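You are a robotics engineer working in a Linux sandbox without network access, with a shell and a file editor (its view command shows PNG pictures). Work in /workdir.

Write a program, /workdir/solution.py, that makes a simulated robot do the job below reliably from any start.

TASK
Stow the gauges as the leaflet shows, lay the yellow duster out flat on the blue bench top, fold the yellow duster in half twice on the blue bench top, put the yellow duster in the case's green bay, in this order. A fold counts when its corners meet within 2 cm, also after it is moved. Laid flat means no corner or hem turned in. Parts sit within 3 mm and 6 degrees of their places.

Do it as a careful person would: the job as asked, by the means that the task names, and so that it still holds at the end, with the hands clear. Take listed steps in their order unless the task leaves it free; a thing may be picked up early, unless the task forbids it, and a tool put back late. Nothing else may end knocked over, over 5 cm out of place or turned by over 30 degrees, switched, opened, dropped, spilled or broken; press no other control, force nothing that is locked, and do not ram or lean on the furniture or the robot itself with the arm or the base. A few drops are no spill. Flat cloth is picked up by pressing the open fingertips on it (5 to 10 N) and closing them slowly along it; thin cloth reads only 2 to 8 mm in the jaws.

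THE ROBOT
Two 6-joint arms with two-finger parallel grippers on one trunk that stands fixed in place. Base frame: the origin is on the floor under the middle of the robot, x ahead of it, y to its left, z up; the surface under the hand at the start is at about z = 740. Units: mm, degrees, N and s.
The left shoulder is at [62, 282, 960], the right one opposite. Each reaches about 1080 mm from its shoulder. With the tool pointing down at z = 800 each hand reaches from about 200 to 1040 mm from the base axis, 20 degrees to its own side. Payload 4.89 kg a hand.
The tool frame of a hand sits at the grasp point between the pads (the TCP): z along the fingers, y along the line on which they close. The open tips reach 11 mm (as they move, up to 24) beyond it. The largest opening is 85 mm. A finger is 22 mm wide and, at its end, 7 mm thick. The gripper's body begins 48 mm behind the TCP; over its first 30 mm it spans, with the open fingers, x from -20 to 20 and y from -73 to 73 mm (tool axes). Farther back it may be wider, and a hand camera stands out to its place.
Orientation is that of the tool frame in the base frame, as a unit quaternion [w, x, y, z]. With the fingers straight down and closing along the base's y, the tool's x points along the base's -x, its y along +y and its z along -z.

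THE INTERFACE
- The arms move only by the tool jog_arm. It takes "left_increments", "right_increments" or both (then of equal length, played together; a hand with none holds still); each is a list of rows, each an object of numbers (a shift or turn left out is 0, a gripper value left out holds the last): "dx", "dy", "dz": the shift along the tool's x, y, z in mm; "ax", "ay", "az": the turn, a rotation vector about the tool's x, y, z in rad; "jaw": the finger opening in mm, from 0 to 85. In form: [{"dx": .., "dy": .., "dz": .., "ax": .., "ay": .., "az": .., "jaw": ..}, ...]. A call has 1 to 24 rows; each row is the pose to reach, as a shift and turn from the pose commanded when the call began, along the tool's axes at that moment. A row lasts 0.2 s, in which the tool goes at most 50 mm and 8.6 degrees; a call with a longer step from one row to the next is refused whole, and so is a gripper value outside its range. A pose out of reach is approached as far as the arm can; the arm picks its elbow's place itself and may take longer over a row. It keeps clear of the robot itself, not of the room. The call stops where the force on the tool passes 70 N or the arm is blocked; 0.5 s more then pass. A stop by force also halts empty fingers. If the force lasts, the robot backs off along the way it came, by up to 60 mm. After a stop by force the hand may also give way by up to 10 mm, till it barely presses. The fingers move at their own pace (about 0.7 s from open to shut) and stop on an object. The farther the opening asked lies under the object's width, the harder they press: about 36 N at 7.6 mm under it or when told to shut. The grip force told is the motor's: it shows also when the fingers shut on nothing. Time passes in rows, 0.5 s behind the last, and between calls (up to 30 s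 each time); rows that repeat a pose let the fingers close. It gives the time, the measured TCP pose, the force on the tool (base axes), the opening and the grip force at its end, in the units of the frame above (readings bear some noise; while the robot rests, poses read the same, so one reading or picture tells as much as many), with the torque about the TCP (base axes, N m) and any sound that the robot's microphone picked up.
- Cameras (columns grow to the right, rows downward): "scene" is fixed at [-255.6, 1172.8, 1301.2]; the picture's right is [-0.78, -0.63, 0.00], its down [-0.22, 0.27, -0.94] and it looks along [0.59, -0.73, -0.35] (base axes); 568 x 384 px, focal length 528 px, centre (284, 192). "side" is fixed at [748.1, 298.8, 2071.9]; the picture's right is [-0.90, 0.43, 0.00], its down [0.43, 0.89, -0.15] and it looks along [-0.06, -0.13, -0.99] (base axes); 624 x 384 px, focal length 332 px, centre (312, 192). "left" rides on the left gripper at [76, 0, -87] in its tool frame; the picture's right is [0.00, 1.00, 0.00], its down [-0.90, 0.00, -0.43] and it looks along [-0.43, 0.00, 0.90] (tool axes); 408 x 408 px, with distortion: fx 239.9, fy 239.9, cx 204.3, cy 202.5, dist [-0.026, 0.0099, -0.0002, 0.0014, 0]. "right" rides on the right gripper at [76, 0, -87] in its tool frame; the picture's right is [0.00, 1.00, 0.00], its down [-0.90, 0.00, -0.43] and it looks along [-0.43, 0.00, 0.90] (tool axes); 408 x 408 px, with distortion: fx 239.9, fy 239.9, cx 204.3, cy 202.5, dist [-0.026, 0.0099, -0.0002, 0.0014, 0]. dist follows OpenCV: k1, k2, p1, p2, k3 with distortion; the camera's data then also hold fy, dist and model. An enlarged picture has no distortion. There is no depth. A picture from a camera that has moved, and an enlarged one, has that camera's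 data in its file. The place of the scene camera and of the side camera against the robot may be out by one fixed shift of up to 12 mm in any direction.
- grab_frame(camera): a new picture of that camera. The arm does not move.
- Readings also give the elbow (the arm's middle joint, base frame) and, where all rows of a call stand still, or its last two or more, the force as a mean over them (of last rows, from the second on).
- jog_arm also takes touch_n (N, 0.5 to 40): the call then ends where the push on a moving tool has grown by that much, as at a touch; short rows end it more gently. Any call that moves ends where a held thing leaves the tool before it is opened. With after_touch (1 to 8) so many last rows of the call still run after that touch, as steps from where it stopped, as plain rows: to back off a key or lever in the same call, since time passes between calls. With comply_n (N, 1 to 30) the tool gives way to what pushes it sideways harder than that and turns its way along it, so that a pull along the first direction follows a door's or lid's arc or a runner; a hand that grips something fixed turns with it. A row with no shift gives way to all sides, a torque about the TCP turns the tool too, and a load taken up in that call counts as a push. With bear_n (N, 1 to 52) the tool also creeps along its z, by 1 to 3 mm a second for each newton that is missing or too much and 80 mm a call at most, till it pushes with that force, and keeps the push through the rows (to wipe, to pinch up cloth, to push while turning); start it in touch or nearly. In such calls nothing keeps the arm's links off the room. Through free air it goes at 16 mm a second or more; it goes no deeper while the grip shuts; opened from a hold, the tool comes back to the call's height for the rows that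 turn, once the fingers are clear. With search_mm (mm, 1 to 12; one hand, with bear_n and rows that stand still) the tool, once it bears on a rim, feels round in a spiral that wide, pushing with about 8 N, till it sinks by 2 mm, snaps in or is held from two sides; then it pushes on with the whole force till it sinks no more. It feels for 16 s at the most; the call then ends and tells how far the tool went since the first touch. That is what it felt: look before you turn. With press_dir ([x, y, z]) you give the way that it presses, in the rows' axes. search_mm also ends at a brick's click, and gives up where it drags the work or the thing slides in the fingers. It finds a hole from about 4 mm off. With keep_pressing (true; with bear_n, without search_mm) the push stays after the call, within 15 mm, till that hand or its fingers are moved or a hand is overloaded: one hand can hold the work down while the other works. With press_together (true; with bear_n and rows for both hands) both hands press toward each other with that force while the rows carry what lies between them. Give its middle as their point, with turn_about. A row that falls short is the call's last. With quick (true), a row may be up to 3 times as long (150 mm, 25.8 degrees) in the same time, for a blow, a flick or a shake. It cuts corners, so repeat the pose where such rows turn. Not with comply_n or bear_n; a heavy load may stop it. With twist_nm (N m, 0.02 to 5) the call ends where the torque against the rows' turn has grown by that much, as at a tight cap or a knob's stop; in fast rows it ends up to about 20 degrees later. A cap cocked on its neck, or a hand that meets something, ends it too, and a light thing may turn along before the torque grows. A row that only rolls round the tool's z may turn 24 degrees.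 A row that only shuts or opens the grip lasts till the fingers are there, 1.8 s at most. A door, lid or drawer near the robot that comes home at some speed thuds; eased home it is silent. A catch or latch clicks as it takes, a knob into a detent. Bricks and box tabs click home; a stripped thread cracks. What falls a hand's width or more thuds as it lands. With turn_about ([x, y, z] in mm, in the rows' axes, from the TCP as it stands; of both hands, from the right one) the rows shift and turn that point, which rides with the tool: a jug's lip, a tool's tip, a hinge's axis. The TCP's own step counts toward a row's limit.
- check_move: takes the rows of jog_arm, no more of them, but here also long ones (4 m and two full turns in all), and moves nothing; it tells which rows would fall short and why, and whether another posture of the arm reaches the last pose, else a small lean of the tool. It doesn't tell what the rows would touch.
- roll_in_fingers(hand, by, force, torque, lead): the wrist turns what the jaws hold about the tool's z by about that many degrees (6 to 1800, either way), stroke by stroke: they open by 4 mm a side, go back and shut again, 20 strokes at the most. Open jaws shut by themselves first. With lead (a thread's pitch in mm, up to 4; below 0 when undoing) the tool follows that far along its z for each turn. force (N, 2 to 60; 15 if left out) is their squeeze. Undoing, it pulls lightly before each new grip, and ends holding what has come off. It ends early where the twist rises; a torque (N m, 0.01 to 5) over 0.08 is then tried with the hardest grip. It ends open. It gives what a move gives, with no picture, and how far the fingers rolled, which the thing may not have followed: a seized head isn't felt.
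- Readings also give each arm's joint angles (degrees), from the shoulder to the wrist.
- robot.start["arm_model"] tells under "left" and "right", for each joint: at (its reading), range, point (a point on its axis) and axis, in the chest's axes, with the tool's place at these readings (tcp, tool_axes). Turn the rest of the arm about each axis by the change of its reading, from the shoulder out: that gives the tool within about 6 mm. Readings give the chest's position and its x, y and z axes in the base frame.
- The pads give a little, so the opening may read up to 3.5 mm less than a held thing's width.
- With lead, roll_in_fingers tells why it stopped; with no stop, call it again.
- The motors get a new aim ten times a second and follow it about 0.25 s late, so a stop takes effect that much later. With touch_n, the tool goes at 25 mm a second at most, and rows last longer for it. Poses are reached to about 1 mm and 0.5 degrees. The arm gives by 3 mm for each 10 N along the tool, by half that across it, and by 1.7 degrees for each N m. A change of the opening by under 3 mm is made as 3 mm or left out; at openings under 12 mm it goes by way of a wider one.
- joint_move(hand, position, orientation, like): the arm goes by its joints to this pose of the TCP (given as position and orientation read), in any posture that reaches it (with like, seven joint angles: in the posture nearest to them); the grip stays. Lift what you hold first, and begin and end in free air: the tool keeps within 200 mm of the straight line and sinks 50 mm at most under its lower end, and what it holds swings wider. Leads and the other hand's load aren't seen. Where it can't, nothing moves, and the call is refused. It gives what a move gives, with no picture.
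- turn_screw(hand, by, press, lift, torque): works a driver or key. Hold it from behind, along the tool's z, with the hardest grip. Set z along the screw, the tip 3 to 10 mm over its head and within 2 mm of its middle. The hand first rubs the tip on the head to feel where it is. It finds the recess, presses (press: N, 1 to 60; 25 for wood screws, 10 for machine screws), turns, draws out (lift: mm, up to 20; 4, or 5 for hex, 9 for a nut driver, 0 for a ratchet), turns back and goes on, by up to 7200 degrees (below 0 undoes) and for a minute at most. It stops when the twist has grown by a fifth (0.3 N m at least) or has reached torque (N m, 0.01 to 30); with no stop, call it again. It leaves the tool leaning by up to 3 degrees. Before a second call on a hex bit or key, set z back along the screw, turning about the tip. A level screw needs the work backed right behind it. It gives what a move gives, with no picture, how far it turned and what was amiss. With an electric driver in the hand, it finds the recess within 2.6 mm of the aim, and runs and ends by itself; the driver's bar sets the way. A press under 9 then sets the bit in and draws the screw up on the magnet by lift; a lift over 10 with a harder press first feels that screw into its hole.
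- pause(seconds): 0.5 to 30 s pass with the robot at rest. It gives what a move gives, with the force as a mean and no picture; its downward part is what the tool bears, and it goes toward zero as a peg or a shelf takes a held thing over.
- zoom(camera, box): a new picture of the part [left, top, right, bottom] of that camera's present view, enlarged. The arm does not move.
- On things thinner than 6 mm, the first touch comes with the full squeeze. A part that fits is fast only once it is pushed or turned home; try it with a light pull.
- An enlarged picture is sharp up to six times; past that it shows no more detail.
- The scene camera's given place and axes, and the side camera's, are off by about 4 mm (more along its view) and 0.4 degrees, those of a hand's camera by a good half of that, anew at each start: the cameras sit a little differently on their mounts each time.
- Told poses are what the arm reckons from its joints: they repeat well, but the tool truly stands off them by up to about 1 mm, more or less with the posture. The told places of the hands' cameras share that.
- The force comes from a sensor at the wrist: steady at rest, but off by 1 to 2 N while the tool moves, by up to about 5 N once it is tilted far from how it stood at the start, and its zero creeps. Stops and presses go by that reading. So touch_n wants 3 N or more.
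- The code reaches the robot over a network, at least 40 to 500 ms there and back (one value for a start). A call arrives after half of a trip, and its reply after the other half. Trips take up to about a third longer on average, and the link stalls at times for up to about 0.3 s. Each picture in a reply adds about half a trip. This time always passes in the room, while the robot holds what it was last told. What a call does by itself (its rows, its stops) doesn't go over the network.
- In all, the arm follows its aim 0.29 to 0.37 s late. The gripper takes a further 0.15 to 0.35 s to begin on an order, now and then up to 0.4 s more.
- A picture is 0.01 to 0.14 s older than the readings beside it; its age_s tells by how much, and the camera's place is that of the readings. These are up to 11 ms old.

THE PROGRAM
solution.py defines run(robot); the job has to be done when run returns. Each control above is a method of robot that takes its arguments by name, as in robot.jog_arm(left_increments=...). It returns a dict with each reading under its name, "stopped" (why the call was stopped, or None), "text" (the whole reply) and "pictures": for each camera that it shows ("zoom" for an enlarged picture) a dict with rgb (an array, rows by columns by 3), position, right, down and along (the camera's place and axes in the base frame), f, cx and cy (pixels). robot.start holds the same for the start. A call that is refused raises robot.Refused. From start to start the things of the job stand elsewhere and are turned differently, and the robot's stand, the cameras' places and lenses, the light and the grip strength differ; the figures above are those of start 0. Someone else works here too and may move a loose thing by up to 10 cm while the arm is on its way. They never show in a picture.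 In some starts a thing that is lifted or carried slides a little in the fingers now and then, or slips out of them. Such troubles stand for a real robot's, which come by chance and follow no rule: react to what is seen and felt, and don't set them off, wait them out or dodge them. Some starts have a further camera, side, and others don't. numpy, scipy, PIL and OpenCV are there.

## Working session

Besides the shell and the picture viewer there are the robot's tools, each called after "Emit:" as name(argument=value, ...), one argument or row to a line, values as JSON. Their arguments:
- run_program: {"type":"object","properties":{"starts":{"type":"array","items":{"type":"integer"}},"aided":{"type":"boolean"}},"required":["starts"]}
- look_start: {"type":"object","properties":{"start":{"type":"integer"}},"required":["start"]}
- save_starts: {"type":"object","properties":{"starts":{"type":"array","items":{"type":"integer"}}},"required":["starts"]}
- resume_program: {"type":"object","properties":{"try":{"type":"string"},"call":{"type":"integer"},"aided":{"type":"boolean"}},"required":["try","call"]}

Start 0 reads:
time_s: 0.0
left_position: [536.0, 292.2, 1023.3]
left_orientation: [0.0, 0.0, 1.0, 0.0]
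left_ft_force: [0.0, 0.0, 0.0]
left_wrist_torque: [0.0, 0.0, 0.0]
left_grip_width: 85.2
left_grasp_force: 0.3
left_joint angles: [-0.8, 0.1, 0.0, 107.7, 107.8, 90.0, -0.8]
left_elbow: [60.8, 412.9, 1385.0]
right_position: [621.7, -236.2, 1018.8]
right_orientation: [0.0, 0.0, 1.0, 0.0]
right_ft_force: [0.0, 0.0, 0.0]
right_wrist_torque: [0.0, 0.0, 0.0]
right_grip_width: 85.2
right_grasp_force: 0.0
right_joint angles: [5.0, 13.6, 0.0, 93.0, 106.7, 90.0, 5.0]
right_elbow: [158.9, -403.9, 1373.0]
chest position: [-0.2, 0.1, 959.9]
chest axes: [[1.0, -0.0002, 0.0], [0.0002, 1.0, 0.0], [0.0, 0.0, 1.0]]
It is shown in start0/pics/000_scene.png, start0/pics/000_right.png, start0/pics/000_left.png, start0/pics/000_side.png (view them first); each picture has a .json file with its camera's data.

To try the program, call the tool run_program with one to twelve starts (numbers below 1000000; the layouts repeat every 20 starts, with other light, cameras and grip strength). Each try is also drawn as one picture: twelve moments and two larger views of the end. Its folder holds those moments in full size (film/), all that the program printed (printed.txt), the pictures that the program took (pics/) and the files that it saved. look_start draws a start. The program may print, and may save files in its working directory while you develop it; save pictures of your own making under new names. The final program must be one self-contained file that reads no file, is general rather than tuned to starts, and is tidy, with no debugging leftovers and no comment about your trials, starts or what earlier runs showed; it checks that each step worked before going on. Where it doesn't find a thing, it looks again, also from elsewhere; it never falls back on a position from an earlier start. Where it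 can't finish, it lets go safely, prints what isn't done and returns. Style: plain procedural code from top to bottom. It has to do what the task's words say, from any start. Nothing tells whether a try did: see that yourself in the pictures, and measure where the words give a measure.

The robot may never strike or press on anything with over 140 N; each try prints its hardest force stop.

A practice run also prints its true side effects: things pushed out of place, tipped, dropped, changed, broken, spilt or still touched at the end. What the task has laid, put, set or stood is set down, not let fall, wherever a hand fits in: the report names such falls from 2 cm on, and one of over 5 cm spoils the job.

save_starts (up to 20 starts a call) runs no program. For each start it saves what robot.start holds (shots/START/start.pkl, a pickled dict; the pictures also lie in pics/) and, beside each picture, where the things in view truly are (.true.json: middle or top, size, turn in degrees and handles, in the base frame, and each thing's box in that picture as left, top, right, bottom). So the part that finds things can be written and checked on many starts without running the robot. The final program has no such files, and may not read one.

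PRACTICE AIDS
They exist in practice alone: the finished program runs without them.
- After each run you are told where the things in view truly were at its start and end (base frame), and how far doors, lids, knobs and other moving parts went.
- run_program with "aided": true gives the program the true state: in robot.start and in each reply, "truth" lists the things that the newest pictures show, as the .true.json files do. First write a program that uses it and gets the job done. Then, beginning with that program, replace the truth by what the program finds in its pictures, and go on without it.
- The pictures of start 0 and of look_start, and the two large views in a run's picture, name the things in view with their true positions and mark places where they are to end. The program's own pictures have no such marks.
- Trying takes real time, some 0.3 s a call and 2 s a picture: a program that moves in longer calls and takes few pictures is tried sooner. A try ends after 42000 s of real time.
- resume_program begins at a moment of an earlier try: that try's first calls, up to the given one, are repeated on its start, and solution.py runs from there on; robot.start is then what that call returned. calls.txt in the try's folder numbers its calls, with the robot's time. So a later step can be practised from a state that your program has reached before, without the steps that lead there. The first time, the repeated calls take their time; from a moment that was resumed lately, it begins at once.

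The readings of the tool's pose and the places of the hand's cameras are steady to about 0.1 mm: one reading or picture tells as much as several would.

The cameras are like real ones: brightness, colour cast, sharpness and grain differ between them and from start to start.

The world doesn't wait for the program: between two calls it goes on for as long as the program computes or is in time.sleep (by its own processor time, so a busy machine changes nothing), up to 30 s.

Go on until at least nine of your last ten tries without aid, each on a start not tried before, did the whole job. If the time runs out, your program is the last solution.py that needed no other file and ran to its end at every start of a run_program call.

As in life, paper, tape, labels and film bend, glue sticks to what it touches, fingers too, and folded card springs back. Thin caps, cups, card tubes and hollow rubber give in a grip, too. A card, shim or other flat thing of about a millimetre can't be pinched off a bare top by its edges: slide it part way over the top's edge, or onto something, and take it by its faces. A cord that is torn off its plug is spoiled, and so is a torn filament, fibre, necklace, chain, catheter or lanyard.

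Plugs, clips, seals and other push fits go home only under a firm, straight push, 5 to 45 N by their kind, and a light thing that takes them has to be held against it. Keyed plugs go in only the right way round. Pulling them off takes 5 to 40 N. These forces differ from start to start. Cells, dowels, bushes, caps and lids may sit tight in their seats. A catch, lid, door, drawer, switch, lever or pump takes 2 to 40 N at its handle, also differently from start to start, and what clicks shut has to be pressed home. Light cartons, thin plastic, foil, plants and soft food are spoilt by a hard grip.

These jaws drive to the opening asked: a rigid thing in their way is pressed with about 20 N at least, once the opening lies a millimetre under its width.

```bash
cd /workdir; ls -laR . | head -50; cat start0/pics/*.json; nproc; free -g; python3 -V
```

```text
.:
total 16
drwxr-xr-x  4 agent agent 4096 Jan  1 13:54 .
drwxr-xr-x 22 root  root  4096 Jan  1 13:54 ..
drwxr-xr-x  2 agent agent 4096 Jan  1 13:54 pics
drwxr-xr-x  3 agent agent 4096 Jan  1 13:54 start0

./pics:
total 8
drwxr-xr-x 2 agent agent 4096 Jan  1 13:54 .
drwxr-xr-x 4 agent agent 4096 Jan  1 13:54 ..

./start0:
total 12
drwxr-xr-x 3 agent agent 4096 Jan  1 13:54 .
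drwxr-xr-x 4 agent agent 4096 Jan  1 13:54 ..
drwxr-xr-x 2 agent agent 4096 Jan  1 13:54 pics

./start0/pics:
total 1124
drwxr-xr-x 2 agent agent   4096 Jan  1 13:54 .
drwxr-xr-x 3 agent agent   4096 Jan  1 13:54 ..
-rw-r--r-- 1 agent agent    273 Jan  1  1970 000_left.json
-rw-r--r-- 1 agent agent 200217 Jan  1  1970 000_left.png
-rw-r--r-- 1 agent agent    272 Jan  1  1970 000_right.json
-rw-r--r-- 1 agent agent 227778 Jan  1  1970 000_right.png
-rw-r--r-- 1 agent agent    199 Jan  1  1970 000_scene.json
-rw-r--r-- 1 agent agent 353105 Jan  1  1970 000_scene.png
-rw-r--r-- 1 agent agent    194 Jan  1  1970 000_side.json
-rw-r--r-- 1 agent agent 337887 Jan  1  1970 000_side.png
{"position": [460.8, 293.2, 1111.1], "right": [0.0006, 1.0, -0.0009], "down": [0.9035, -0.0001, 0.4286], "along": [0.4286, -0.0009, -0.9035], "f": 239.9, "cx": 204.3, "cy": 202.5, "fy": 239.9, "dist": [-0.026, 0.0099, -0.0002, 0.0014, 0], "model": "radial", "age_s": 0.083}{"position": [545.6, -237.0, 1105.6], "right": [0.0006, 1.0, -0.0008], "down": [0.9034, -0.0002, 0.4289], "along": [0.4289, -0.001, -0.9034], "f": 239.9, "cx": 204.3, "cy": 202.5, "fy": 239.9, "dist": [-0.026, 0.0099, -0.0002, 0.0014, 0], "model": "radial", "age_s": 0.11}{"position": [-255.6, 1172.8, 1301.2], "right": [-0.7761, -0.6307, 0.0], "down": [-0.2213, 0.2723, -0.9364], "along": [0.5906, -0.7267, -0.3509], "f": 527.5, "cx": 284.0, "cy": 192.0, "age_s": 0.078}{"position": [748.1, 298.8, 2071.9], "right": [-0.901, 0.4339, 0.0], "down": [0.4291, 0.8911, -0.1478], "along": [-0.0641, -0.1331, -0.989], "f": 332.1, "cx": 312.0, "cy": 192.0, "age_s": 0.097}2
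               total        used        free      shared  buff/cache   available
Mem:               3           0           3           0           0           3
Swap:              0           0           0
Python 3.13.15
```

View /workdir/start0/pics/000_scene.png

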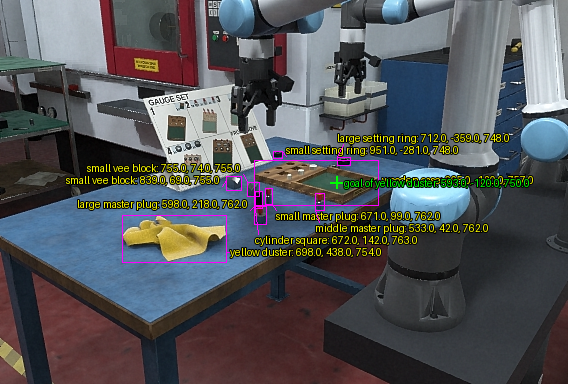

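View /workdir/start0/pics/000_side.png

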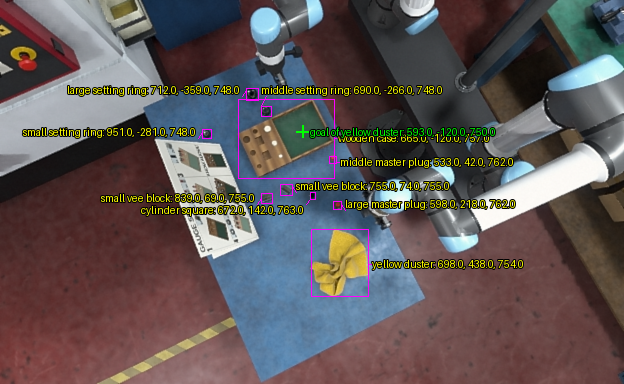

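View /workdir/start0/pics/000_left.png

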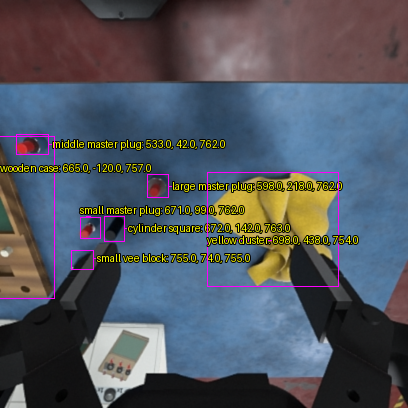

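View /workdir/start0/pics/000_right.png

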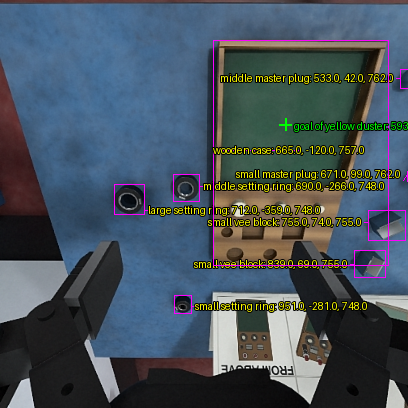

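Emit:
save_starts(
  starts=[0,1,2,3,4,5,6,7,8,9,10,11,12,13,14,15,16,17,18,19],
)

```text
shots/0: start.pkl, pics/000_scene.true.json, pics/000_right.true.json, pics/000_left.true.json, pics/000_side.true.json
shots/1: start.pkl, pics/000_scene.true.json, pics/000_right.true.json, pics/000_left.true.json, pics/000_side.true.json
shots/2: start.pkl, pics/000_scene.true.json, pics/000_right.true.json, pics/000_left.true.json, pics/000_side.true.json
shots/3: start.pkl, pics/000_scene.true.json, pics/000_right.true.json, pics/000_left.true.json, pics/000_side.true.json
shots/4: start.pkl, pics/000_scene.true.json, pics/000_right.true.json, pics/000_left.true.json, pics/000_side.true.json
shots/5: start.pkl, pics/000_scene.true.json, pics/000_right.true.json, pics/000_left.true.json, pics/000_side.true.json
shots/6: start.pkl, pics/000_scene.true.json, pics/000_right.true.json, pics/000_left.true.json, pics/000_side.true.json
shots/7: start.pkl, pics/000_scene.true.json, pics/000_right.true.json, pics/000_left.true.json, pics/000_side.true.json
shots/8: start.pkl, pics/000_scene.true.json, pics/000_right.true.json, pics/000_left.true.json, pics/000_side.true.json
shots/9: start.pkl, pics/000_scene.true.json, pics/000_right.true.json, pics/000_left.true.json, pics/000_side.true.json
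shots/10: start.pkl, pics/000_scene.true.json, pics/000_right.true.json, pics/000_left.true.json, pics/000_side.true.json
shots/11: start.pkl, pics/000_scene.true.json, pics/000_right.true.json, pics/000_left.true.json, pics/000_side.true.json
shots/12: start.pkl, pics/000_scene.true.json, pics/000_right.true.json, pics/000_left.true.json, pics/000_side.true.json
shots/13: start.pkl, pics/000_scene.true.json, pics/000_right.true.json, pics/000_left.true.json, pics/000_side.true.json
shots/14: start.pkl, pics/000_scene.true.json, pics/000_right.true.json, pics/000_left.true.json, pics/000_side.true.json
shots/15: start.pkl, pics/000_scene.true.json, pics/000_right.true.json, pics/000_left.true.json, pics/000_side.true.json
shots/16: start.pkl, pics/000_scene.true.json, pics/000_right.true.json, pics/000_left.true.json, pics/000_side.true.json
shots/17: start.pkl, pics/000_scene.true.json, pics/000_right.true.json, pics/000_left.true.json, pics/000_side.true.json
shots/18: start.pkl, pics/000_scene.true.json, pics/000_right.true.json, pics/000_left.true.json, pics/000_side.true.json
shots/19: start.pkl, pics/000_scene.true.json, pics/000_right.true.json, pics/000_left.true.json, pics/000_side.true.json
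```

Emit:
look_start(
  start=1,
)

```text
time_s: 0.0
left_position: [660.9, 259.9, 1028.1]
left_orientation: [0.0, 0.0, 1.0, 0.0]
left_ft_force: [0.0, 0.0, 0.0]
left_wrist_torque: [0.0, 0.0, 0.0]
left_grip_width: 85.1
left_grasp_force: 0.1
left_joint angles: [2.5, 17.4, 0.0, 86.7, 104.1, 90.0, 2.5]
left_elbow: [187.0, 407.0, 1366.2]
right_position: [500.1, -347.6, 1029.7]
right_orientation: [0.0, 0.0, 1.0, 0.0]
right_ft_force: [0.0, 0.0, 0.0]
right_wrist_torque: [0.0, 0.0, 0.0]
right_grip_width: 85.1
right_grasp_force: 0.0
right_joint angles: [-8.2, -6.9, 0.0, 113.2, 106.3, 90.0, -8.1]
right_elbow: [10.9, -406.0, 1382.2]
chest position: [-0.1, 0.1, 960.0]
chest axes: [[1.0, 0.0, 0.0], [0.0, 1.0, 0.0], [0.0, 0.0, 1.0]]
pictures: runs/002_start1/pics/000_scene.png, runs/002_start1/pics/000_right.png, runs/002_start1/pics/000_left.png, runs/002_start1/pics/000_side.png
```

```bash
cd /workdir; ls shots/0/pics; cat shots/0/pics/000_side.true.json; echo; cat shots/0/pics/000_scene.true.json; python3 -c "
import pickle
s=pickle.load(open('shots/0/start.pkl','rb'))
for k,v in s.items():
    if k=='pictures':
        for c,p in v.items(): print(c,{a:(b if a!='rgb' else b.shape) for a,b in p.items()})
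    else: print(k,repr(v))
"; pip list 2>/dev/null
```

```text
000_left.json
000_left.png
000_left.true.json
000_right.json
000_right.png
000_right.true.json
000_scene.json
000_scene.png
000_scene.true.json
000_side.json
000_side.png
000_side.true.json
{"time_s": 0.0, "things": [{"name": "small setting ring", "centre": [951.0, -281.0, 748.0], "size": [34.0, 34.0, 16.0], "yaw": 18.0, "tilt": 0, "foot_top_z": [740.0, 756.0], "box": [202, 129, 211, 138]}, {"name": "small master plug", "centre": [671.0, 99.0, 762.0], "size": [18.0, 18.0, 44.0], "yaw": -42.0, "tilt": 0, "foot_top_z": [740.0, 784.0]}, {"name": "middle setting ring", "centre": [690.0, -266.0, 748.0], "size": [40.0, 40.0, 16.0], "yaw": 68.0, "tilt": 0, "foot_top_z": [740.0, 756.0], "box": [261, 106, 271, 116]}, {"name": "middle master plug", "centre": [533.0, 42.0, 762.0], "size": [24.0, 24.0, 44.0], "yaw": -50.0, "tilt": 0, "foot_top_z": [740.0, 784.0], "box": [329, 156, 336, 163]}, {"name": "large setting ring", "centre": [712.0, -359.0, 748.0], "size": [46.0, 46.0, 16.0], "yaw": -179.0, "tilt": 0, "foot_top_z": [740.0, 756.0], "box": [246, 88, 258, 100]}, {"name": "large master plug", "centre": [598.0, 218.0, 762.0], "size": [29.0, 29.0, 44.0], "yaw": -51.0, "tilt": 0, "foot_top_z": [740.0, 784.0], "box": [333, 201, 341, 209]}, {"name": "small vee block", "centre": [839.0, 69.0, 755.0], "size": [36.0, 28.0, 30.0], "yaw": -6.0, "tilt": 0, "foot_top_z": [740.0, 770.0], "box": [261, 193, 272, 203]}, {"name": "small vee block", "centre": [755.0, 74.0, 755.0], "size": [36.0, 28.0, 30.0], "yaw": 121.0, "tilt": 0, "foot_top_z": [740.0, 770.0], "box": [280, 184, 292, 195]}, {"name": "cylinder square", "centre": [672.0, 142.0, 763.0], "size": [20.0, 20.0, 46.0], "yaw": 0.0, "tilt": 0, "foot_top_z": [740.0, 786.0], "box":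 [310, 192, 315, 199]}, {"name": "yellow duster", "centre": [698.0, 438.0, 754.0], "corners": [[801.0, 394.0, 763.0], [771.0, 524.0, 755.0], [611.0, 515.0, 741.0], [651.0, 297.0, 741.0]], "top_z": 785.0, "own_corners": [[749.0, 485.0, 742.0], [801.0, 394.0, 763.0], [651.0, 297.0, 741.0], [611.0, 515.0, 741.0]], "lies_open": 0.42, "box": [311, 229, 368, 296]}, {"name": "blue bench top", "top": [800.0, 90.0, 740.0], "size": [1180.0, 680.0], "yaw": -90.0}, {"name": "case's green bay", "top": [593.0, -120.0, 750.0], "size": [184.0, 180.0], "yaw": -90.0}, {"name": "wooden case", "centre": [665.0, -120.0, 757.0], "size": [200.0, 340.0, 35.0], "yaw": -90.0, "tilt": 0, "foot_top_z": [740.0, 775.0], "box": [238, 99, 334, 178]}]}
{"time_s": 0.0, "things": [{"name": "small setting ring", "centre": [951.0, -281.0, 748.0], "size": [34.0, 34.0, 16.0], "yaw": 18.0, "tilt": 0, "foot_top_z": [740.0, 756.0], "box": [273, 151, 282, 158]}, {"name": "small master plug", "centre": [671.0, 99.0, 762.0], "size": [18.0, 18.0, 44.0], "yaw": -42.0, "tilt": 0, "foot_top_z": [740.0, 784.0], "box": [265, 188, 272, 204]}, {"name": "middle setting ring", "centre": [690.0, -266.0, 748.0], "size": [40.0, 40.0, 16.0], "yaw": 68.0, "tilt": 0, "foot_top_z": [740.0, 756.0]}, {"name": "middle master plug", "centre": [533.0, 42.0, 762.0], "size": [24.0, 24.0, 44.0], "yaw": -50.0, "tilt": 0, "foot_top_z": [740.0, 784.0], "box": [315, 193, 324, 210]}, {"name": "large setting ring", "centre": [712.0, -359.0, 748.0], "size": [46.0, 46.0, 16.0], "yaw": -179.0, "tilt": 0, "foot_top_z": [740.0, 756.0], "box": [337, 157, 350, 165]}, {"name": "large master plug", "centre": [598.0, 218.0, 762.0], "size": [29.0, 29.0, 44.0], "yaw": -51.0, "tilt": 0, "foot_top_z": [740.0, 784.0], "box": [254, 206, 266, 224]}, {"name": "small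 vee block", "centre": [839.0, 69.0, 755.0], "size": [36.0, 28.0, 30.0], "yaw": -6.0, "tilt": 0, "foot_top_z": [740.0, 770.0], "box": [226, 176, 241, 190]}, {"name": "small vee block", "centre": [755.0, 74.0, 755.0], "size": [36.0, 28.0, 30.0], "yaw": 121.0, "tilt": 0, "foot_top_z": [740.0, 770.0], "box": [247, 182, 259, 196]}, {"name": "cylinder square", "centre": [672.0, 142.0, 763.0], "size": [20.0, 20.0, 46.0], "yaw": 0.0, "tilt": 0, "foot_top_z": [740.0, 786.0], "box": [255, 191, 262, 208]}, {"name": "yellow duster", "centre": [698.0, 438.0, 754.0], "corners": [[801.0, 394.0, 763.0], [771.0, 524.0, 755.0], [611.0, 515.0, 741.0], [651.0, 297.0, 741.0]], "top_z": 785.0, "own_corners": [[749.0, 485.0, 742.0], [801.0, 394.0, 763.0], [651.0, 297.0, 741.0], [611.0, 515.0, 741.0]], "lies_open": 0.42, "box": [122, 215, 226, 262]}, {"name": "blue bench top", "top": [800.0, 90.0, 740.0], "size": [1180.0, 680.0], "yaw": -90.0}, {"name": "case's green bay", "top": [593.0, -120.0, 750.0], "size": [184.0, 180.0], "yaw": -90.0}, {"name": "wooden case", "centre": [665.0, -120.0, 757.0], "size": [200.0, 340.0, 35.0], "yaw": -90.0, "tilt": 0, "foot_top_z": [740.0, 775.0], "box": [254, 160, 378, 205]}]}stopped None
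text 'time_s: 0.0\nleft_position: [536.0, 292.2, 1023.3]\nleft_orientation: [0.0, 0.0, 1.0, 0.0]\nleft_ft_force: [0.0, 0.0, 0.0]\nleft_wrist_torque: [0.0, 0.0, 0.0]\nleft_grip_width: 85.2\nleft_grasp_force: 0.3\nleft_joint angles: [-0.8, 0.1, 0.0, 107.7, 107.8, 90.0, -0.8]\nleft_elbow: [60.8, 412.9, 1385.0]\nright_position: [621.7, -236.2, 1018.8]\nright_orientation: [0.0, 0.0, 1.0, 0.0]\nright_ft_force: [0.0, 0.0, 0.0]\nright_wrist_torque: [0.0, 0.0, 0.0]\nright_grip_width: 85.2\nright_grasp_force: 0.0\nright_joint angles: [5.0, 13.6, 0.0, 93.0, 106.7, 90.0, 5.0]\nright_elbow: [158.9, -403.9, 1373.0]\nchest position: [-0.2, 0.1, 959.9]\nchest axes: [[1.0, -0.0002, 0.0], [0.0002, 1.0, 0.0], [0.0, 0.0, 1.0]]'
time_s 0.0
left_position [536.0, 292.2, 1023.3]
left_orientation [0.0, 0.0, 1.0, 0.0]
left_ft_force [0.0, 0.0, 0.0]
left_wrist_torque [0.0, 0.0, 0.0]
left_grip_width 85.2
left_grasp_force 0.3
left_joint angles [-0.8, 0.1, 0.0, 107.7, 107.8, 90.0, -0.8]
left_elbow [60.8, 412.9, 1385.0]
right_position [621.7, -236.2, 1018.8]
right_orientation [0.0, 0.0, 1.0, 0.0]
right_ft_force [0.0, 0.0, 0.0]
right_wrist_torque [0.0, 0.0, 0.0]
right_grip_width 85.2
right_grasp_force 0.0
right_joint angles [5.0, 13.6, 0.0, 93.0, 106.7, 90.0, 5.0]
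right_elbow [158.9, -403.9, 1373.0]
chest position [-0.2, 0.1, 959.9]
chest axes [[1.0, -0.0002, 0.0], [0.0002, 1.0, 0.0], [0.0, 0.0, 1.0]]
scene {'position': array([-255.6, 1172.8, 1301.2]), 'right': array([-0.7761, -0.6307,  0.    ]), 'down': array([-0.2213,  0.2723, -0.9364]), 'along': array([ 0.5906, -0.7267, -0.3509]), 'f': 527.5, 'cx': 284.0, 'cy': 192.0, 'age_s': 0.078, 'rgb': (384, 568, 3)}
right {'position': array([ 545.6, -237. , 1105.6]), 'right': array([ 6.e-04,  1.e+00, -8.e-04]), 'down': array([ 9.034e-01, -2.000e-04,  4.289e-01]), 'along': array([ 0.4289, -0.001 , -0.9034]), 'f': 239.9, 'cx': 204.3, 'cy': 202.5, 'fy': 239.9, 'dist': array([-0.026 ,  0.0099, -0.0002,  0.0014,  0.    ]), 'model': 'radial', 'age_s': 0.11, 'rgb': (408, 408, 3)}
left {'position': array([ 460.8,  293.2, 1111.1]), 'right': array([ 6.e-04,  1.e+00, -9.e-04]), 'down': array([ 9.035e-01, -1.000e-04,  4.286e-01]), 'along': array([ 4.286e-01, -9.000e-04, -9.035e-01]), 'f': 239.9, 'cx': 204.3, 'cy': 202.5, 'fy': 239.9, 'dist': array([-0.026 ,  0.0099, -0.0002,  0.0014,  0.    ]), 'model': 'radial', 'age_s': 0.083, 'rgb': (408, 408, 3)}
side {'position': array([ 748.1,  298.8, 2071.9]), 'right': array([-0.901 ,  0.4339,  0.    ]), 'down': array([ 0.4291,  0.8911, -0.1478]), 'along': array([-0.0641, -0.1331, -0.989 ]), 'f': 332.1, 'cx': 312.0, 'cy': 192.0, 'age_s': 0.097, 'rgb': (384, 624, 3)}
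arm_model {'left': {'at': [-0.79, 0.08, 0.0, 107.7, 107.79, 90.0, -0.81], 'range': [[-170.0, 170.0], [-95.0, 112.0], [0.0, 0.0], [2.0, 164.0], [-66.0, 273.0], [-170.0, 170.0], [-175.0, 175.0]], 'point': [[60.0, 420.0, 0.0], [61.9, 282.0, 0.0], [61.9, 282.0, 0.0], [60.7, 413.0, 425.0], [433.9, 418.2, 305.3], [435.7, 291.2, 305.3], [535.7, 292.6, 205.3]], 'axis': [[0.0, 0.0, -1.0], [-0.0138, 0.9999, 0.0], [0.0, 0.0, 0.0], [-0.0138, 0.9999, 0.0], [0.0138, -0.9999, 0.0], [0.9999, 0.0138, 0.0002], [-0.0002, 0.0, 1.0]], 'slides': [False, False, False, False, False, False, False], 'tcp': [535.7, 292.6, 63.3], 'tool_axes': [[-1.0, 0.0003, -0.0002], [0.0003, 1.0, 0.0], [0.0002, 0.0, -1.0]]}, 'right': {'at': [5.02, 13.61, 0.0, 93.03, 106.66, 90.0, 5.02], 'range': [[-170.0, 170.0], [-95.0, 112.0], [0.0, 0.0], [2.0, 164.0], [-66.0, 273.0], [-170.0, 170.0], [-175.0, 175.0]], 'point': [[60.0, -420.0, 0.0], [47.9, -282.5, 0.0], [47.9, -282.5, 0.0], [159.0, -404.3, 413.1], [533.2, -371.4, 300.8], [522.1, -244.9, 300.8], [621.7, -236.2, 200.9]], 'axis': [[0.0, 0.0, 1.0], [-0.0875, 0.9962, 0.0], [0.0, 0.0, 0.0], [-0.0875, 0.9962, 0.0], [0.0875, -0.9962, 0.0], [-0.9962, -0.0875, -0.0004], [0.0004, 0.0001, -1.0]], 'slides': [False, False, False, False, False, False, False], 'tcp': [621.8, -236.2, 58.8], 'tool_axes': [[-1.0, 0.0, -0.0004], [0.0, 1.0, 0.0001], [0.0004, 0.0001, -1.0]]}}
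```

```bash
cd /workdir; mkdir -p dev v; cat > dev/mont.py <<'E'
import pickle, numpy as np, cv2, json, glob
from PIL import Image
for cam in ['side','scene']:
    for g in range(0,20,10):
        ims=[]
        for i in range(g,g+10):
            s=pickle.load(open(f'shots/{i}/start.pkl','rb'))
            if cam not in s['pictures']: 
                im=np.zeros((384,624,3),np.uint8)
            else: im=s['pictures'][cam]['rgb']
            im=cv2.resize(im,(624,384)).copy()
            cv2.putText(im,str(i),(5,25),0,1,(255,255,0),2)
            ims.append(im)
        while len(ims)%3: ims.append(ims[0]*0)
        Image.fromarray(np.vstack([np.hstack(ims[k:k+3]) for k in range(0,len(ims),3)])).save(f'v/m_{cam}_{g}.png')
for i in range(20):
    T={}
    for f in sorted(glob.glob(f'shots/{i}/pics/*.true.json')):
        for t in json.load(open(f))['things']:
            T[(t['name'],tuple(t.get('centre',t.get('top'))))]=t
    print('---',i)
    for k,t in sorted(T.items()):
        print('  ',t['name'],t.get('centre',t.get('top')),t.get('size'),t.get('yaw'),t.get('own_corners',''),t.get('lies_open',''),t.get('top_z',''))
E
python3 dev/mont.py
```

```text
--- 0
   blue bench top [800.0, 90.0, 740.0] [1180.0, 680.0] -90.0   
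   case's green bay [593.0, -120.0, 750.0] [184.0, 180.0] -90.0   
   cylinder square [672.0, 142.0, 763.0] [20.0, 20.0, 46.0] 0.0   
   large master plug [598.0, 218.0, 762.0] [29.0, 29.0, 44.0] -51.0   
   large setting ring [712.0, -359.0, 748.0] [46.0, 46.0, 16.0] -179.0   
   middle master plug [533.0, 42.0, 762.0] [24.0, 24.0, 44.0] -50.0   
   middle setting ring [690.0, -266.0, 748.0] [40.0, 40.0, 16.0] 68.0   
   small master plug [671.0, 99.0, 762.0] [18.0, 18.0, 44.0] -42.0   
   small setting ring [951.0, -281.0, 748.0] [34.0, 34.0, 16.0] 18.0   
   small vee block [755.0, 74.0, 755.0] [36.0, 28.0, 30.0] 121.0   
   small vee block [839.0, 69.0, 755.0] [36.0, 28.0, 30.0] -6.0   
   wooden case [665.0, -120.0, 757.0] [200.0, 340.0, 35.0] -90.0   
   yellow duster [698.0, 438.0, 754.0] None None [[749.0, 485.0, 742.0], [801.0, 394.0, 763.0], [651.0, 297.0, 741.0], [611.0, 515.0, 741.0]] 0.42 785.0
--- 1
   blue bench top [750.0, -10.0, 740.0] [1180.0, 680.0] -90.0   
   case's green bay [544.0, -220.0, 750.0] [184.0, 180.0] -90.0   
   cylinder square [567.0, 4.0, 763.0] [20.0, 20.0, 46.0] -180.0   
   large master plug [811.0, 34.0, 762.0] [29.0, 29.0, 44.0] 84.0   
   large setting ring [489.0, -413.0, 748.0] [46.0, 46.0, 16.0] -6.0   
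   middle master plug [913.0, 96.0, 762.0] [24.0, 24.0, 44.0] 76.0   
   middle setting ring [679.0, -455.0, 748.0] [40.0, 40.0, 16.0] -64.0   
   small master plug [743.0, 149.0, 762.0] [18.0, 18.0, 44.0] 161.0   
   small setting ring [655.0, -383.0, 748.0] [34.0, 34.0, 16.0] -154.0   
   small vee block [533.0, -46.0, 755.0] [36.0, 28.0, 30.0] 147.0   
   small vee block [760.0, 55.0, 755.0] [36.0, 28.0, 30.0] 105.0   
   wooden case [615.0, -220.0, 757.0] [200.0, 340.0, 35.0] -90.0   
   yellow duster [581.0, 346.0, 760.0] None None [[599.0, 399.0, 742.0], [627.0, 311.0, 749.0], [590.0, 206.0, 741.0], [548.0, 397.0, 741.0]] 0.32 813.0
--- 2
   blue bench top [650.0, -60.0, 740.0] [1180.0, 680.0] -90.0   
   case's green bay [443.0, -270.0, 750.0] [184.0, 180.0] -90.0   
   cylinder square [484.0, -98.0, 763.0] [20.0, 20.0, 46.0] 71.0   
   large master plug [658.0, 90.0, 762.0] [29.0, 29.0, 44.0] -133.0   
   large setting ring [460.0, -417.0, 748.0] [46.0, 46.0, 16.0] -4.0   
   leaflet [881.0, -286.0, 873.0] [420.0, 193.0, 265.0] -89.0   
   middle master plug [782.0, 44.0, 762.0] [24.0, 24.0, 44.0] 101.0   
   middle setting ring [677.0, -417.0, 748.0] [40.0, 40.0, 16.0] -143.0   
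   small master plug [652.0, -37.0, 762.0] [18.0, 18.0, 44.0] -32.0   
   small setting ring [357.0, -471.0, 748.0] [34.0, 34.0, 16.0] 126.0   
   small vee block [555.0, -51.0, 755.0] [36.0, 28.0, 30.0] 112.0   
   small vee block [746.0, -66.0, 755.0] [36.0, 28.0, 30.0] -91.0   
   wooden case [515.0, -270.0, 757.0] [200.0, 340.0, 35.0] -90.0   
   yellow duster [455.0, 289.0, 756.0] None None [[487.0, 356.0, 741.0], [539.0, 242.0, 749.0], [470.0, 154.0, 741.0], [343.0, 365.0, 741.0]] 0.42 790.0
--- 3
   blue bench top [850.0, -10.0, 740.0] [1180.0, 680.0] -90.0   
   case's green bay [657.0, -227.0, 750.0] [184.0, 180.0] -90.0   
   cylinder square [652.0, -16.0, 763.0] [20.0, 20.0, 46.0] 32.0   
   large master plug [585.0, 102.0, 762.0] [29.0, 29.0, 44.0] 139.0   
   large setting ring [917.0, -386.0, 748.0] [46.0, 46.0, 16.0] -139.0   
   middle master plug [756.0, -51.0, 762.0] [24.0, 24.0, 44.0] -165.0   
   middle setting ring [768.0, -399.0, 748.0] [40.0, 40.0, 16.0] 41.0   
   small master plug [924.0, 8.0, 762.0] [18.0, 18.0, 44.0] 84.0   
   small setting ring [886.0, -508.0, 748.0] [34.0, 34.0, 16.0] -129.0   
   small vee block [847.0, 3.0, 755.0] [36.0, 28.0, 30.0] 30.0   
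   small vee block [878.0, 87.0, 755.0] [36.0, 28.0, 30.0] 28.0   
   wooden case [728.0, -226.0, 757.0] [200.0, 340.0, 35.0] -90.0   
   yellow duster [685.0, 361.0, 757.0] None None [[695.0, 430.0, 741.0], [768.0, 355.0, 751.0], [741.0, 236.0, 741.0], [610.0, 389.0, 741.0]] 0.34 811.0
--- 4
   blue bench top [800.0, 40.0, 740.0] [1180.0, 680.0] -90.0   
   case's green bay [554.0, -160.0, 750.0] [184.0, 180.0] -88.0   
   cylinder square [830.0, -87.0, 763.0] [20.0, 20.0, 46.0] -147.0   
   large master plug [804.0, 79.0, 762.0] [29.0, 29.0, 44.0] -121.0   
   large setting ring [733.0, -388.0, 748.0] [46.0, 46.0, 16.0] -25.0   
   leaflet [1008.0, 19.0, 873.0] [420.0, 193.0, 265.0] -96.0   
   middle master plug [713.0, 3.0, 762.0] [24.0, 24.0, 44.0] 23.0   
   middle setting ring [750.0, -312.0, 748.0] [40.0, 40.0, 16.0] -102.0   
   small master plug [671.0, 78.0, 762.0] [18.0, 18.0, 44.0] -5.0   
   small setting ring [580.0, -391.0, 748.0] [34.0, 34.0, 16.0] 80.0   
   small vee block [584.0, 21.0, 755.0] [36.0, 28.0, 30.0] -154.0   
   small vee block [648.0, 4.0, 755.0] [36.0, 28.0, 30.0] 168.0   
   wooden case [625.0, -157.0, 757.0] [200.0, 340.0, 35.0] -88.0   
   yellow duster [634.0, 384.0, 757.0] None None [[671.0, 438.0, 743.0], [717.0, 382.0, 761.0], [628.0, 259.0, 741.0], [541.0, 448.0, 741.0]] 0.38 789.0
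--- 5
   blue bench top [800.0, -60.0, 740.0] [1180.0, 680.0] -90.0   
   case's green bay [594.0, -270.0, 750.0] [184.0, 180.0] -90.0   
   cylinder square [799.0, -21.0, 763.0] [20.0, 20.0, 46.0] 84.0   
   large master plug [559.0, -118.0, 762.0] [29.0, 29.0, 44.0] -87.0   
   large setting ring [953.0, -418.0, 748.0] [46.0, 46.0, 16.0] 62.0   
   middle master plug [758.0, -10.0, 762.0] [24.0, 24.0, 44.0] -21.0   
   middle setting ring [712.0, -432.0, 748.0] [40.0, 40.0, 16.0] -172.0   
   small master plug [646.0, -29.0, 762.0] [18.0, 18.0, 44.0] -142.0   
   small setting ring [612.0, -496.0, 748.0] [34.0, 34.0, 16.0] 178.0   
   small vee block [666.0, -135.0, 755.0] [36.0, 28.0, 30.0] 162.0   
   small vee block [832.0, 42.0, 755.0] [36.0, 28.0, 30.0] 144.0   
   wooden case [665.0, -270.0, 757.0] [200.0, 340.0, 35.0] -90.0   
   yellow duster [695.0, 292.0, 754.0] None None [[732.0, 368.0, 741.0], [775.0, 257.0, 757.0], [696.0, 136.0, 741.0], [574.0, 354.0, 741.0]] 0.44 787.0
--- 6
   blue bench top [750.0, 40.0, 740.0] [1180.0, 680.0] -90.0   
   case's green bay [570.0, -160.0, 750.0] [184.0, 180.0] -88.0   
   cylinder square [688.0, 181.0, 763.0] [20.0, 20.0, 46.0] 135.0   
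   large master plug [568.0, 29.0, 762.0] [29.0, 29.0, 44.0] -10.0   
   large setting ring [851.0, -337.0, 748.0] [46.0, 46.0, 16.0] -168.0   
   leaflet [947.0, -3.0, 873.0] [420.0, 193.0, 265.0] -96.0   
   middle master plug [766.0, 48.0, 762.0] [24.0, 24.0, 44.0] 90.0   
   middle setting ring [591.0, -418.0, 748.0] [40.0, 40.0, 16.0] -70.0   
   small master plug [690.0, 47.0, 762.0] [18.0, 18.0, 44.0] 13.0   
   small setting ring [756.0, -338.0, 748.0] [34.0, 34.0, 16.0] -141.0   
   small vee block [626.0, 14.0, 755.0] [36.0, 28.0, 30.0] 18.0   
   small vee block [656.0, 128.0, 755.0] [36.0, 28.0, 30.0] -72.0   
   wooden case [641.0, -157.0, 757.0] [200.0, 340.0, 35.0] -88.0   
   yellow duster [630.0, 411.0, 754.0] None None [[686.0, 475.0, 741.0], [710.0, 356.0, 746.0], [607.0, 268.0, 741.0], [510.0, 503.0, 741.0]] 0.45 787.0
--- 7
   blue bench top [700.0, 90.0, 740.0] [1180.0, 680.0] -90.0   
   case's green bay [493.0, -120.0, 750.0] [184.0, 180.0] -90.0   
   cylinder square [640.0, 184.0, 763.0] [20.0, 20.0, 46.0] -170.0   
   large master plug [577.0, 229.0, 762.0] [29.0, 29.0, 44.0] 86.0   
   large setting ring [755.0, -400.0, 748.0] [46.0, 46.0, 16.0] 124.0   
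   leaflet [913.0, -78.0, 873.0] [420.0, 193.0, 265.0] -92.0   
   middle master plug [775.0, -108.0, 762.0] [24.0, 24.0, 44.0] 130.0   
   middle setting ring [523.0, -291.0, 748.0] [40.0, 40.0, 16.0] 146.0   
   small master plug [623.0, 27.0, 762.0] [18.0, 18.0, 44.0] 44.0   
   small setting ring [747.0, -319.0, 748.0] [34.0, 34.0, 16.0] -34.0   
   small vee block [460.0, 34.0, 755.0] [36.0, 28.0, 30.0] 128.0   
   small vee block [664.0, 265.0, 755.0] [36.0, 28.0, 30.0] -129.0   
   wooden case [565.0, -120.0, 757.0] [200.0, 340.0, 35.0] -90.0   
   yellow duster [537.0, 424.0, 759.0] None None [[580.0, 470.0, 741.0], [623.0, 381.0, 753.0], [520.0, 304.0, 741.0], [494.0, 476.0, 741.0]] 0.33 807.0
--- 8
   blue bench top [850.0, -10.0, 740.0] [1180.0, 680.0] -90.0   
   case's green bay [644.0, -220.0, 750.0] [184.0, 180.0] -90.0   
   cylinder square [850.0, 61.0, 763.0] [20.0, 20.0, 46.0] 115.0   
   large master plug [888.0, -82.0, 762.0] [29.0, 29.0, 44.0] -124.0   
   large setting ring [716.0, -461.0, 748.0] [46.0, 46.0, 16.0] -163.0   
   middle master plug [685.0, -7.0, 762.0] [24.0, 24.0, 44.0] -144.0   
   middle setting ring [915.0, -383.0, 748.0] [40.0, 40.0, 16.0] -56.0   
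   small master plug [835.0, -58.0, 762.0] [18.0, 18.0, 44.0] -40.0   
   small setting ring [813.0, -369.0, 748.0] [34.0, 34.0, 16.0] 124.0   
   small vee block [623.0, 42.0, 755.0] [36.0, 28.0, 30.0] 35.0   
   small vee block [791.0, 23.0, 755.0] [36.0, 28.0, 30.0] 81.0   
   wooden case [715.0, -220.0, 757.0] [200.0, 340.0, 35.0] -90.0   
   yellow duster [710.0, 341.0, 754.0] None None [[765.0, 385.0, 741.0], [785.0, 282.0, 756.0], [664.0, 205.0, 741.0], [581.0, 411.0, 743.0]] 0.43 787.0
--- 9
   blue bench top [700.0, -10.0, 740.0] [1180.0, 680.0] -90.0   
   case's green bay [494.0, -220.0, 750.0] [184.0, 180.0] -90.0   
   cylinder square [507.0, -35.0, 763.0] [20.0, 20.0, 46.0] 32.0   
   large master plug [621.0, -71.0, 762.0] [29.0, 29.0, 44.0] 115.0   
   large setting ring [702.0, -403.0, 748.0] [46.0, 46.0, 16.0] 41.0   
   middle master plug [788.0, -60.0, 762.0] [24.0, 24.0, 44.0] 43.0   
   middle setting ring [704.0, -77.0, 748.0] [40.0, 40.0, 16.0] -78.0   
   small master plug [782.0, -261.0, 762.0] [18.0, 18.0, 44.0] 179.0   
   small setting ring [522.0, -381.0, 748.0] [34.0, 34.0, 16.0] -94.0   
   small vee block [625.0, 64.0, 755.0] [36.0, 28.0, 30.0] 123.0   
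   small vee block [712.0, 68.0, 755.0] [36.0, 28.0, 30.0] 20.0   
   wooden case [565.0, -220.0, 757.0] [200.0, 340.0, 35.0] -90.0   
   yellow duster [632.0, 335.0, 754.0] None None [[673.0, 406.0, 741.0], [693.0, 323.0, 748.0], [645.0, 191.0, 741.0], [491.0, 368.0, 741.0]] 0.43 788.0
--- 10
   blue bench top [700.0, -10.0, 740.0] [1180.0, 680.0] -90.0   
   case's green bay [493.0, -220.0, 750.0] [184.0, 180.0] -90.0   
   cylinder square [638.0, -63.0, 763.0] [20.0, 20.0, 46.0] -112.0   
   large master plug [689.0, 90.0, 762.0] [29.0, 29.0, 44.0] -153.0   
   large setting ring [635.0, -513.0, 748.0] [46.0, 46.0, 16.0] 117.0   
   leaflet [935.0, -149.0, 873.0] [420.0, 193.0, 265.0] -91.0   
   middle master plug [491.0, -71.0, 762.0] [24.0, 24.0, 44.0] -105.0   
   middle setting ring [786.0, -272.0, 748.0] [40.0, 40.0, 16.0] -39.0   
   small master plug [556.0, -84.0, 762.0] [18.0, 18.0, 44.0] 21.0   
   small setting ring [727.0, -362.0, 748.0] [34.0, 34.0, 16.0] -158.0   
   small vee block [499.0, 37.0, 755.0] [36.0, 28.0, 30.0] -168.0   
   small vee block [774.0, -47.0, 755.0] [36.0, 28.0, 30.0] -116.0   
   wooden case [565.0, -220.0, 757.0] [200.0, 340.0, 35.0] -90.0   
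   yellow duster [560.0, 357.0, 754.0] None None [[590.0, 425.0, 741.0], [656.0, 367.0, 748.0], [596.0, 218.0, 741.0], [395.0, 365.0, 741.0]] 0.5 788.0
--- 11
   blue bench top [700.0, 40.0, 740.0] [1180.0, 680.0] -90.0   
   case's green bay [493.0, -170.0, 750.0] [184.0, 180.0] -90.0   
   cylinder square [691.0, 9.0, 763.0] [20.0, 20.0, 46.0] -55.0   
   large master plug [467.0, -11.0, 762.0] [29.0, 29.0, 44.0] -30.0   
   large setting ring [428.0, -327.0, 748.0] [46.0, 46.0, 16.0] -14.0   
   leaflet [927.0, -43.0, 873.0] [420.0, 193.0, 265.0] -88.0   
   middle master plug [773.0, 90.0, 762.0] [24.0, 24.0, 44.0] 63.0   
   middle setting ring [858.0, -384.0, 748.0] [40.0, 40.0, 16.0] 106.0   
   small master plug [660.0, 73.0, 762.0] [18.0, 18.0, 44.0] -11.0   
   small setting ring [696.0, -415.0, 748.0] [34.0, 34.0, 16.0] 150.0   
   small vee block [570.0, 213.0, 755.0] [36.0, 28.0, 30.0] -82.0   
   small vee block [777.0, -271.0, 755.0] [36.0, 28.0, 30.0] 29.0   
   wooden case [565.0, -170.0, 757.0] [200.0, 340.0, 35.0] -90.0   
   yellow duster [597.0, 402.0, 759.0] None None [[624.0, 466.0, 741.0], [651.0, 375.0, 747.0], [584.0, 254.0, 741.0], [573.0, 459.0, 741.0]] 0.34 820.0
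--- 12
   blue bench top [700.0, -10.0, 740.0] [1180.0, 680.0] -90.0   
   case's green bay [494.0, -220.0, 750.0] [184.0, 180.0] -90.0   
   cylinder square [673.0, -94.0, 763.0] [20.0, 20.0, 46.0] 176.0   
   large master plug [555.0, 49.0, 762.0] [29.0, 29.0, 44.0] 67.0   
   large setting ring [645.0, -456.0, 748.0] [46.0, 46.0, 16.0] 48.0   
   middle master plug [751.0, 50.0, 762.0] [24.0, 24.0, 44.0] 93.0   
   middle setting ring [530.0, -382.0, 748.0] [40.0, 40.0, 16.0] -125.0   
   small master plug [776.0, -133.0, 762.0] [18.0, 18.0, 44.0] -101.0   
   small setting ring [455.0, -373.0, 748.0] [34.0, 34.0, 16.0] 110.0   
   small vee block [679.0, 66.0, 755.0] [36.0, 28.0, 30.0] -123.0   
   small vee block [706.0, -25.0, 755.0] [36.0, 28.0, 30.0] 16.0   
   wooden case [565.0, -220.0, 757.0] [200.0, 340.0, 35.0] -90.0   
   yellow duster [558.0, 403.0, 758.0] None None [[607.0, 447.0, 742.0], [584.0, 333.0, 775.0], [516.0, 274.0, 741.0], [526.0, 469.0, 741.0]] 0.35 808.0
--- 13
   blue bench top [800.0, 40.0, 740.0] [1180.0, 680.0] -90.0   
   case's green bay [593.0, -170.0, 750.0] [184.0, 180.0] -90.0   
   cylinder square [633.0, -2.0, 763.0] [20.0, 20.0, 46.0] -93.0   
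   large master plug [535.0, 1.0, 762.0] [29.0, 29.0, 44.0] 177.0   
   large setting ring [771.0, -330.0, 748.0] [46.0, 46.0, 16.0] -2.0   
   middle master plug [869.0, 103.0, 762.0] [24.0, 24.0, 44.0] 113.0   
   middle setting ring [942.0, -227.0, 748.0] [40.0, 40.0, 16.0] 6.0   
   small master plug [729.0, 137.0, 762.0] [18.0, 18.0, 44.0] -73.0   
   small setting ring [647.0, -404.0, 748.0] [34.0, 34.0, 16.0] 62.0   
   small vee block [704.0, 27.0, 755.0] [36.0, 28.0, 30.0] -152.0   
   small vee block [755.0, 89.0, 755.0] [36.0, 28.0, 30.0] -9.0   
   wooden case [665.0, -170.0, 757.0] [200.0, 340.0, 35.0] -90.0   
   yellow duster [683.0, 400.0, 753.0] None None [[732.0, 451.0, 741.0], [782.0, 382.0, 767.0], [697.0, 269.0, 741.0], [567.0, 397.0, 741.0]] 0.4 783.0
--- 14
   blue bench top [800.0, -60.0, 740.0] [1180.0, 680.0] -90.0   
   case's green bay [594.0, -270.0, 750.0] [184.0, 180.0] -90.0   
   cylinder square [833.0, -93.0, 763.0] [20.0, 20.0, 46.0] 56.0   
   large master plug [747.0, -134.0, 762.0] [29.0, 29.0, 44.0] -140.0   
   large setting ring [629.0, -468.0, 748.0] [46.0, 46.0, 16.0] 30.0   
   middle master plug [716.0, -28.0, 762.0] [24.0, 24.0, 44.0] 180.0   
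   middle setting ring [734.0, -416.0, 748.0] [40.0, 40.0, 16.0] -106.0   
   small master plug [638.0, 48.0, 762.0] [18.0, 18.0, 44.0] -108.0   
   small setting ring [611.0, -116.0, 748.0] [34.0, 34.0, 16.0] -24.0   
   small vee block [726.0, 17.0, 755.0] [36.0, 28.0, 30.0] 1.0   
   small vee block [886.0, -184.0, 755.0] [36.0, 28.0, 30.0] -3.0   
   wooden case [665.0, -270.0, 757.0] [200.0, 340.0, 35.0] -90.0   
   yellow duster [671.0, 281.0, 753.0] None None [[698.0, 356.0, 741.0], [733.0, 264.0, 757.0], [710.0, 141.0, 741.0], [533.0, 314.0, 741.0]] 0.44 787.0
--- 15
   blue bench top [800.0, -10.0, 740.0] [1180.0, 680.0] -90.0   
   case's green bay [593.0, -220.0, 750.0] [184.0, 180.0] -90.0   
   cylinder square [827.0, 166.0, 763.0] [20.0, 20.0, 46.0] -157.0   
   large master plug [706.0, -39.0, 762.0] [29.0, 29.0, 44.0] -29.0   
   large setting ring [806.0, -445.0, 748.0] [46.0, 46.0, 16.0] -7.0   
   middle master plug [811.0, 16.0, 762.0] [24.0, 24.0, 44.0] 127.0   
   middle setting ring [849.0, -373.0, 748.0] [40.0, 40.0, 16.0] -10.0   
   small master plug [729.0, 129.0, 762.0] [18.0, 18.0, 44.0] -41.0   
   small setting ring [736.0, -406.0, 748.0] [34.0, 34.0, 16.0] -75.0   
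   small vee block [596.0, -75.0, 755.0] [36.0, 28.0, 30.0] 134.0   
   small vee block [614.0, 50.0, 755.0] [36.0, 28.0, 30.0] -3.0   
   wooden case [665.0, -220.0, 757.0] [200.0, 340.0, 35.0] -90.0   
   yellow duster [606.0, 302.0, 754.0] None None [[636.0, 369.0, 741.0], [718.0, 311.0, 756.0], [600.0, 146.0, 741.0], [541.0, 358.0, 741.0]] 0.42 784.0
--- 16
   blue bench top [850.0, 40.0, 740.0] [1180.0, 680.0] -90.0   
   case's green bay [643.0, -170.0, 750.0] [184.0, 180.0] -90.0   
   cylinder square [768.0, 58.0, 763.0] [20.0, 20.0, 46.0] -20.0   
   large master plug [643.0, 22.0, 762.0] [29.0, 29.0, 44.0] 16.0   
   large setting ring [868.0, 10.0, 748.0] [46.0, 46.0, 16.0] 60.0   
   middle master plug [945.0, -72.0, 762.0] [24.0, 24.0, 44.0] 143.0   
   middle setting ring [898.0, -391.0, 748.0] [40.0, 40.0, 16.0] 115.0   
   small master plug [897.0, 168.0, 762.0] [18.0, 18.0, 44.0] -120.0   
   small setting ring [928.0, -263.0, 748.0] [34.0, 34.0, 16.0] 113.0   
   small vee block [804.0, -13.0, 755.0] [36.0, 28.0, 30.0] -78.0   
   small vee block [863.0, 95.0, 755.0] [36.0, 28.0, 30.0] 115.0   
   wooden case [715.0, -170.0, 757.0] [200.0, 340.0, 35.0] -90.0   
   yellow duster [735.0, 399.0, 754.0] None None [[778.0, 445.0, 741.0], [819.0, 335.0, 773.0], [696.0, 254.0, 741.0], [628.0, 495.0, 741.0]] 0.47 789.0
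--- 17
   blue bench top [700.0, 40.0, 740.0] [1180.0, 680.0] -90.0   
   case's green bay [493.0, -170.0, 750.0] [184.0, 180.0] -90.0   
   cylinder square [471.0, 144.0, 763.0] [20.0, 20.0, 46.0] -27.0   
   large master plug [467.0, -18.0, 762.0] [29.0, 29.0, 44.0] -22.0   
   large setting ring [471.0, -444.0, 748.0] [46.0, 46.0, 16.0] -78.0   
   middle master plug [584.0, 112.0, 762.0] [24.0, 24.0, 44.0] 70.0   
   middle setting ring [728.0, -344.0, 748.0] [40.0, 40.0, 16.0] 126.0   
   small master plug [646.0, -308.0, 762.0] [18.0, 18.0, 44.0] -168.0   
   small setting ring [731.0, -457.0, 748.0] [34.0, 34.0, 16.0] 170.0   
   small vee block [614.0, -18.0, 755.0] [36.0, 28.0, 30.0] -10.0   
   small vee block [782.0, -63.0, 755.0] [36.0, 28.0, 30.0] 26.0   
   wooden case [565.0, -170.0, 757.0] [200.0, 340.0, 35.0] -90.0   
   yellow duster [566.0, 436.0, 755.0] None None [[622.0, 476.0, 741.0], [610.0, 362.0, 741.0], [550.0, 306.0, 741.0], [433.0, 508.0, 741.0]] 0.44 787.0
--- 18
   blue bench top [650.0, -60.0, 740.0] [1180.0, 680.0] -90.0   
   case's green bay [443.0, -270.0, 750.0] [184.0, 180.0] -90.0   
   cylinder square [660.0, -64.0, 763.0] [20.0, 20.0, 46.0] 82.0   
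   large master plug [651.0, -121.0, 762.0] [29.0, 29.0, 44.0] -162.0   
   large setting ring [647.0, -427.0, 748.0] [46.0, 46.0, 16.0] 121.0   
   leaflet [869.0, -180.0, 873.0] [420.0, 193.0, 265.0] -90.0   
   middle master plug [583.0, 173.0, 762.0] [24.0, 24.0, 44.0] -4.0   
   middle setting ring [724.0, -276.0, 748.0] [40.0, 40.0, 16.0] -93.0   
   small master plug [585.0, -41.0, 762.0] [18.0, 18.0, 44.0] 93.0   
   small setting ring [552.0, -467.0, 748.0] [34.0, 34.0, 16.0] -164.0   
   small vee block [441.0, -32.0, 755.0] [36.0, 28.0, 30.0] -149.0   
   small vee block [651.0, 61.0, 755.0] [36.0, 28.0, 30.0] 137.0   
   wooden case [515.0, -270.0, 757.0] [200.0, 340.0, 35.0] -90.0   
   yellow duster [566.0, 315.0, 760.0] None None [[616.0, 362.0, 741.0], [616.0, 251.0, 746.0], [563.0, 182.0, 741.0], [511.0, 384.0, 743.0]] 0.35 808.0
--- 19
   blue bench top [750.0, 40.0, 740.0] [1180.0, 680.0] -90.0   
   case's green bay [543.0, -170.0, 750.0] [184.0, 180.0] -90.0   
   cylinder square [692.0, 230.0, 763.0] [20.0, 20.0, 46.0] 65.0   
   large master plug [557.0, 88.0, 762.0] [29.0, 29.0, 44.0] 71.0   
   large setting ring [806.0, -449.0, 748.0] [46.0, 46.0, 16.0] 100.0   
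   middle master plug [611.0, 40.0, 762.0] [24.0, 24.0, 44.0] 52.0   
   middle setting ring [713.0, -311.0, 748.0] [40.0, 40.0, 16.0] 80.0   
   small master plug [831.0, 23.0, 762.0] [18.0, 18.0, 44.0] 83.0   
   small setting ring [824.0, -180.0, 748.0] [34.0, 34.0, 16.0] 61.0   
   small vee block [625.0, -27.0, 755.0] [36.0, 28.0, 30.0] -47.0   
   small vee block [796.0, 99.0, 755.0] [36.0, 28.0, 30.0] 41.0   
   wooden case [615.0, -170.0, 757.0] [200.0, 340.0, 35.0] -90.0   
   yellow duster [647.0, 409.0, 754.0] None None [[676.0, 456.0, 741.0], [760.0, 397.0, 772.0], [623.0, 262.0, 741.0], [580.0, 473.0, 741.0]] 0.38 783.0
```

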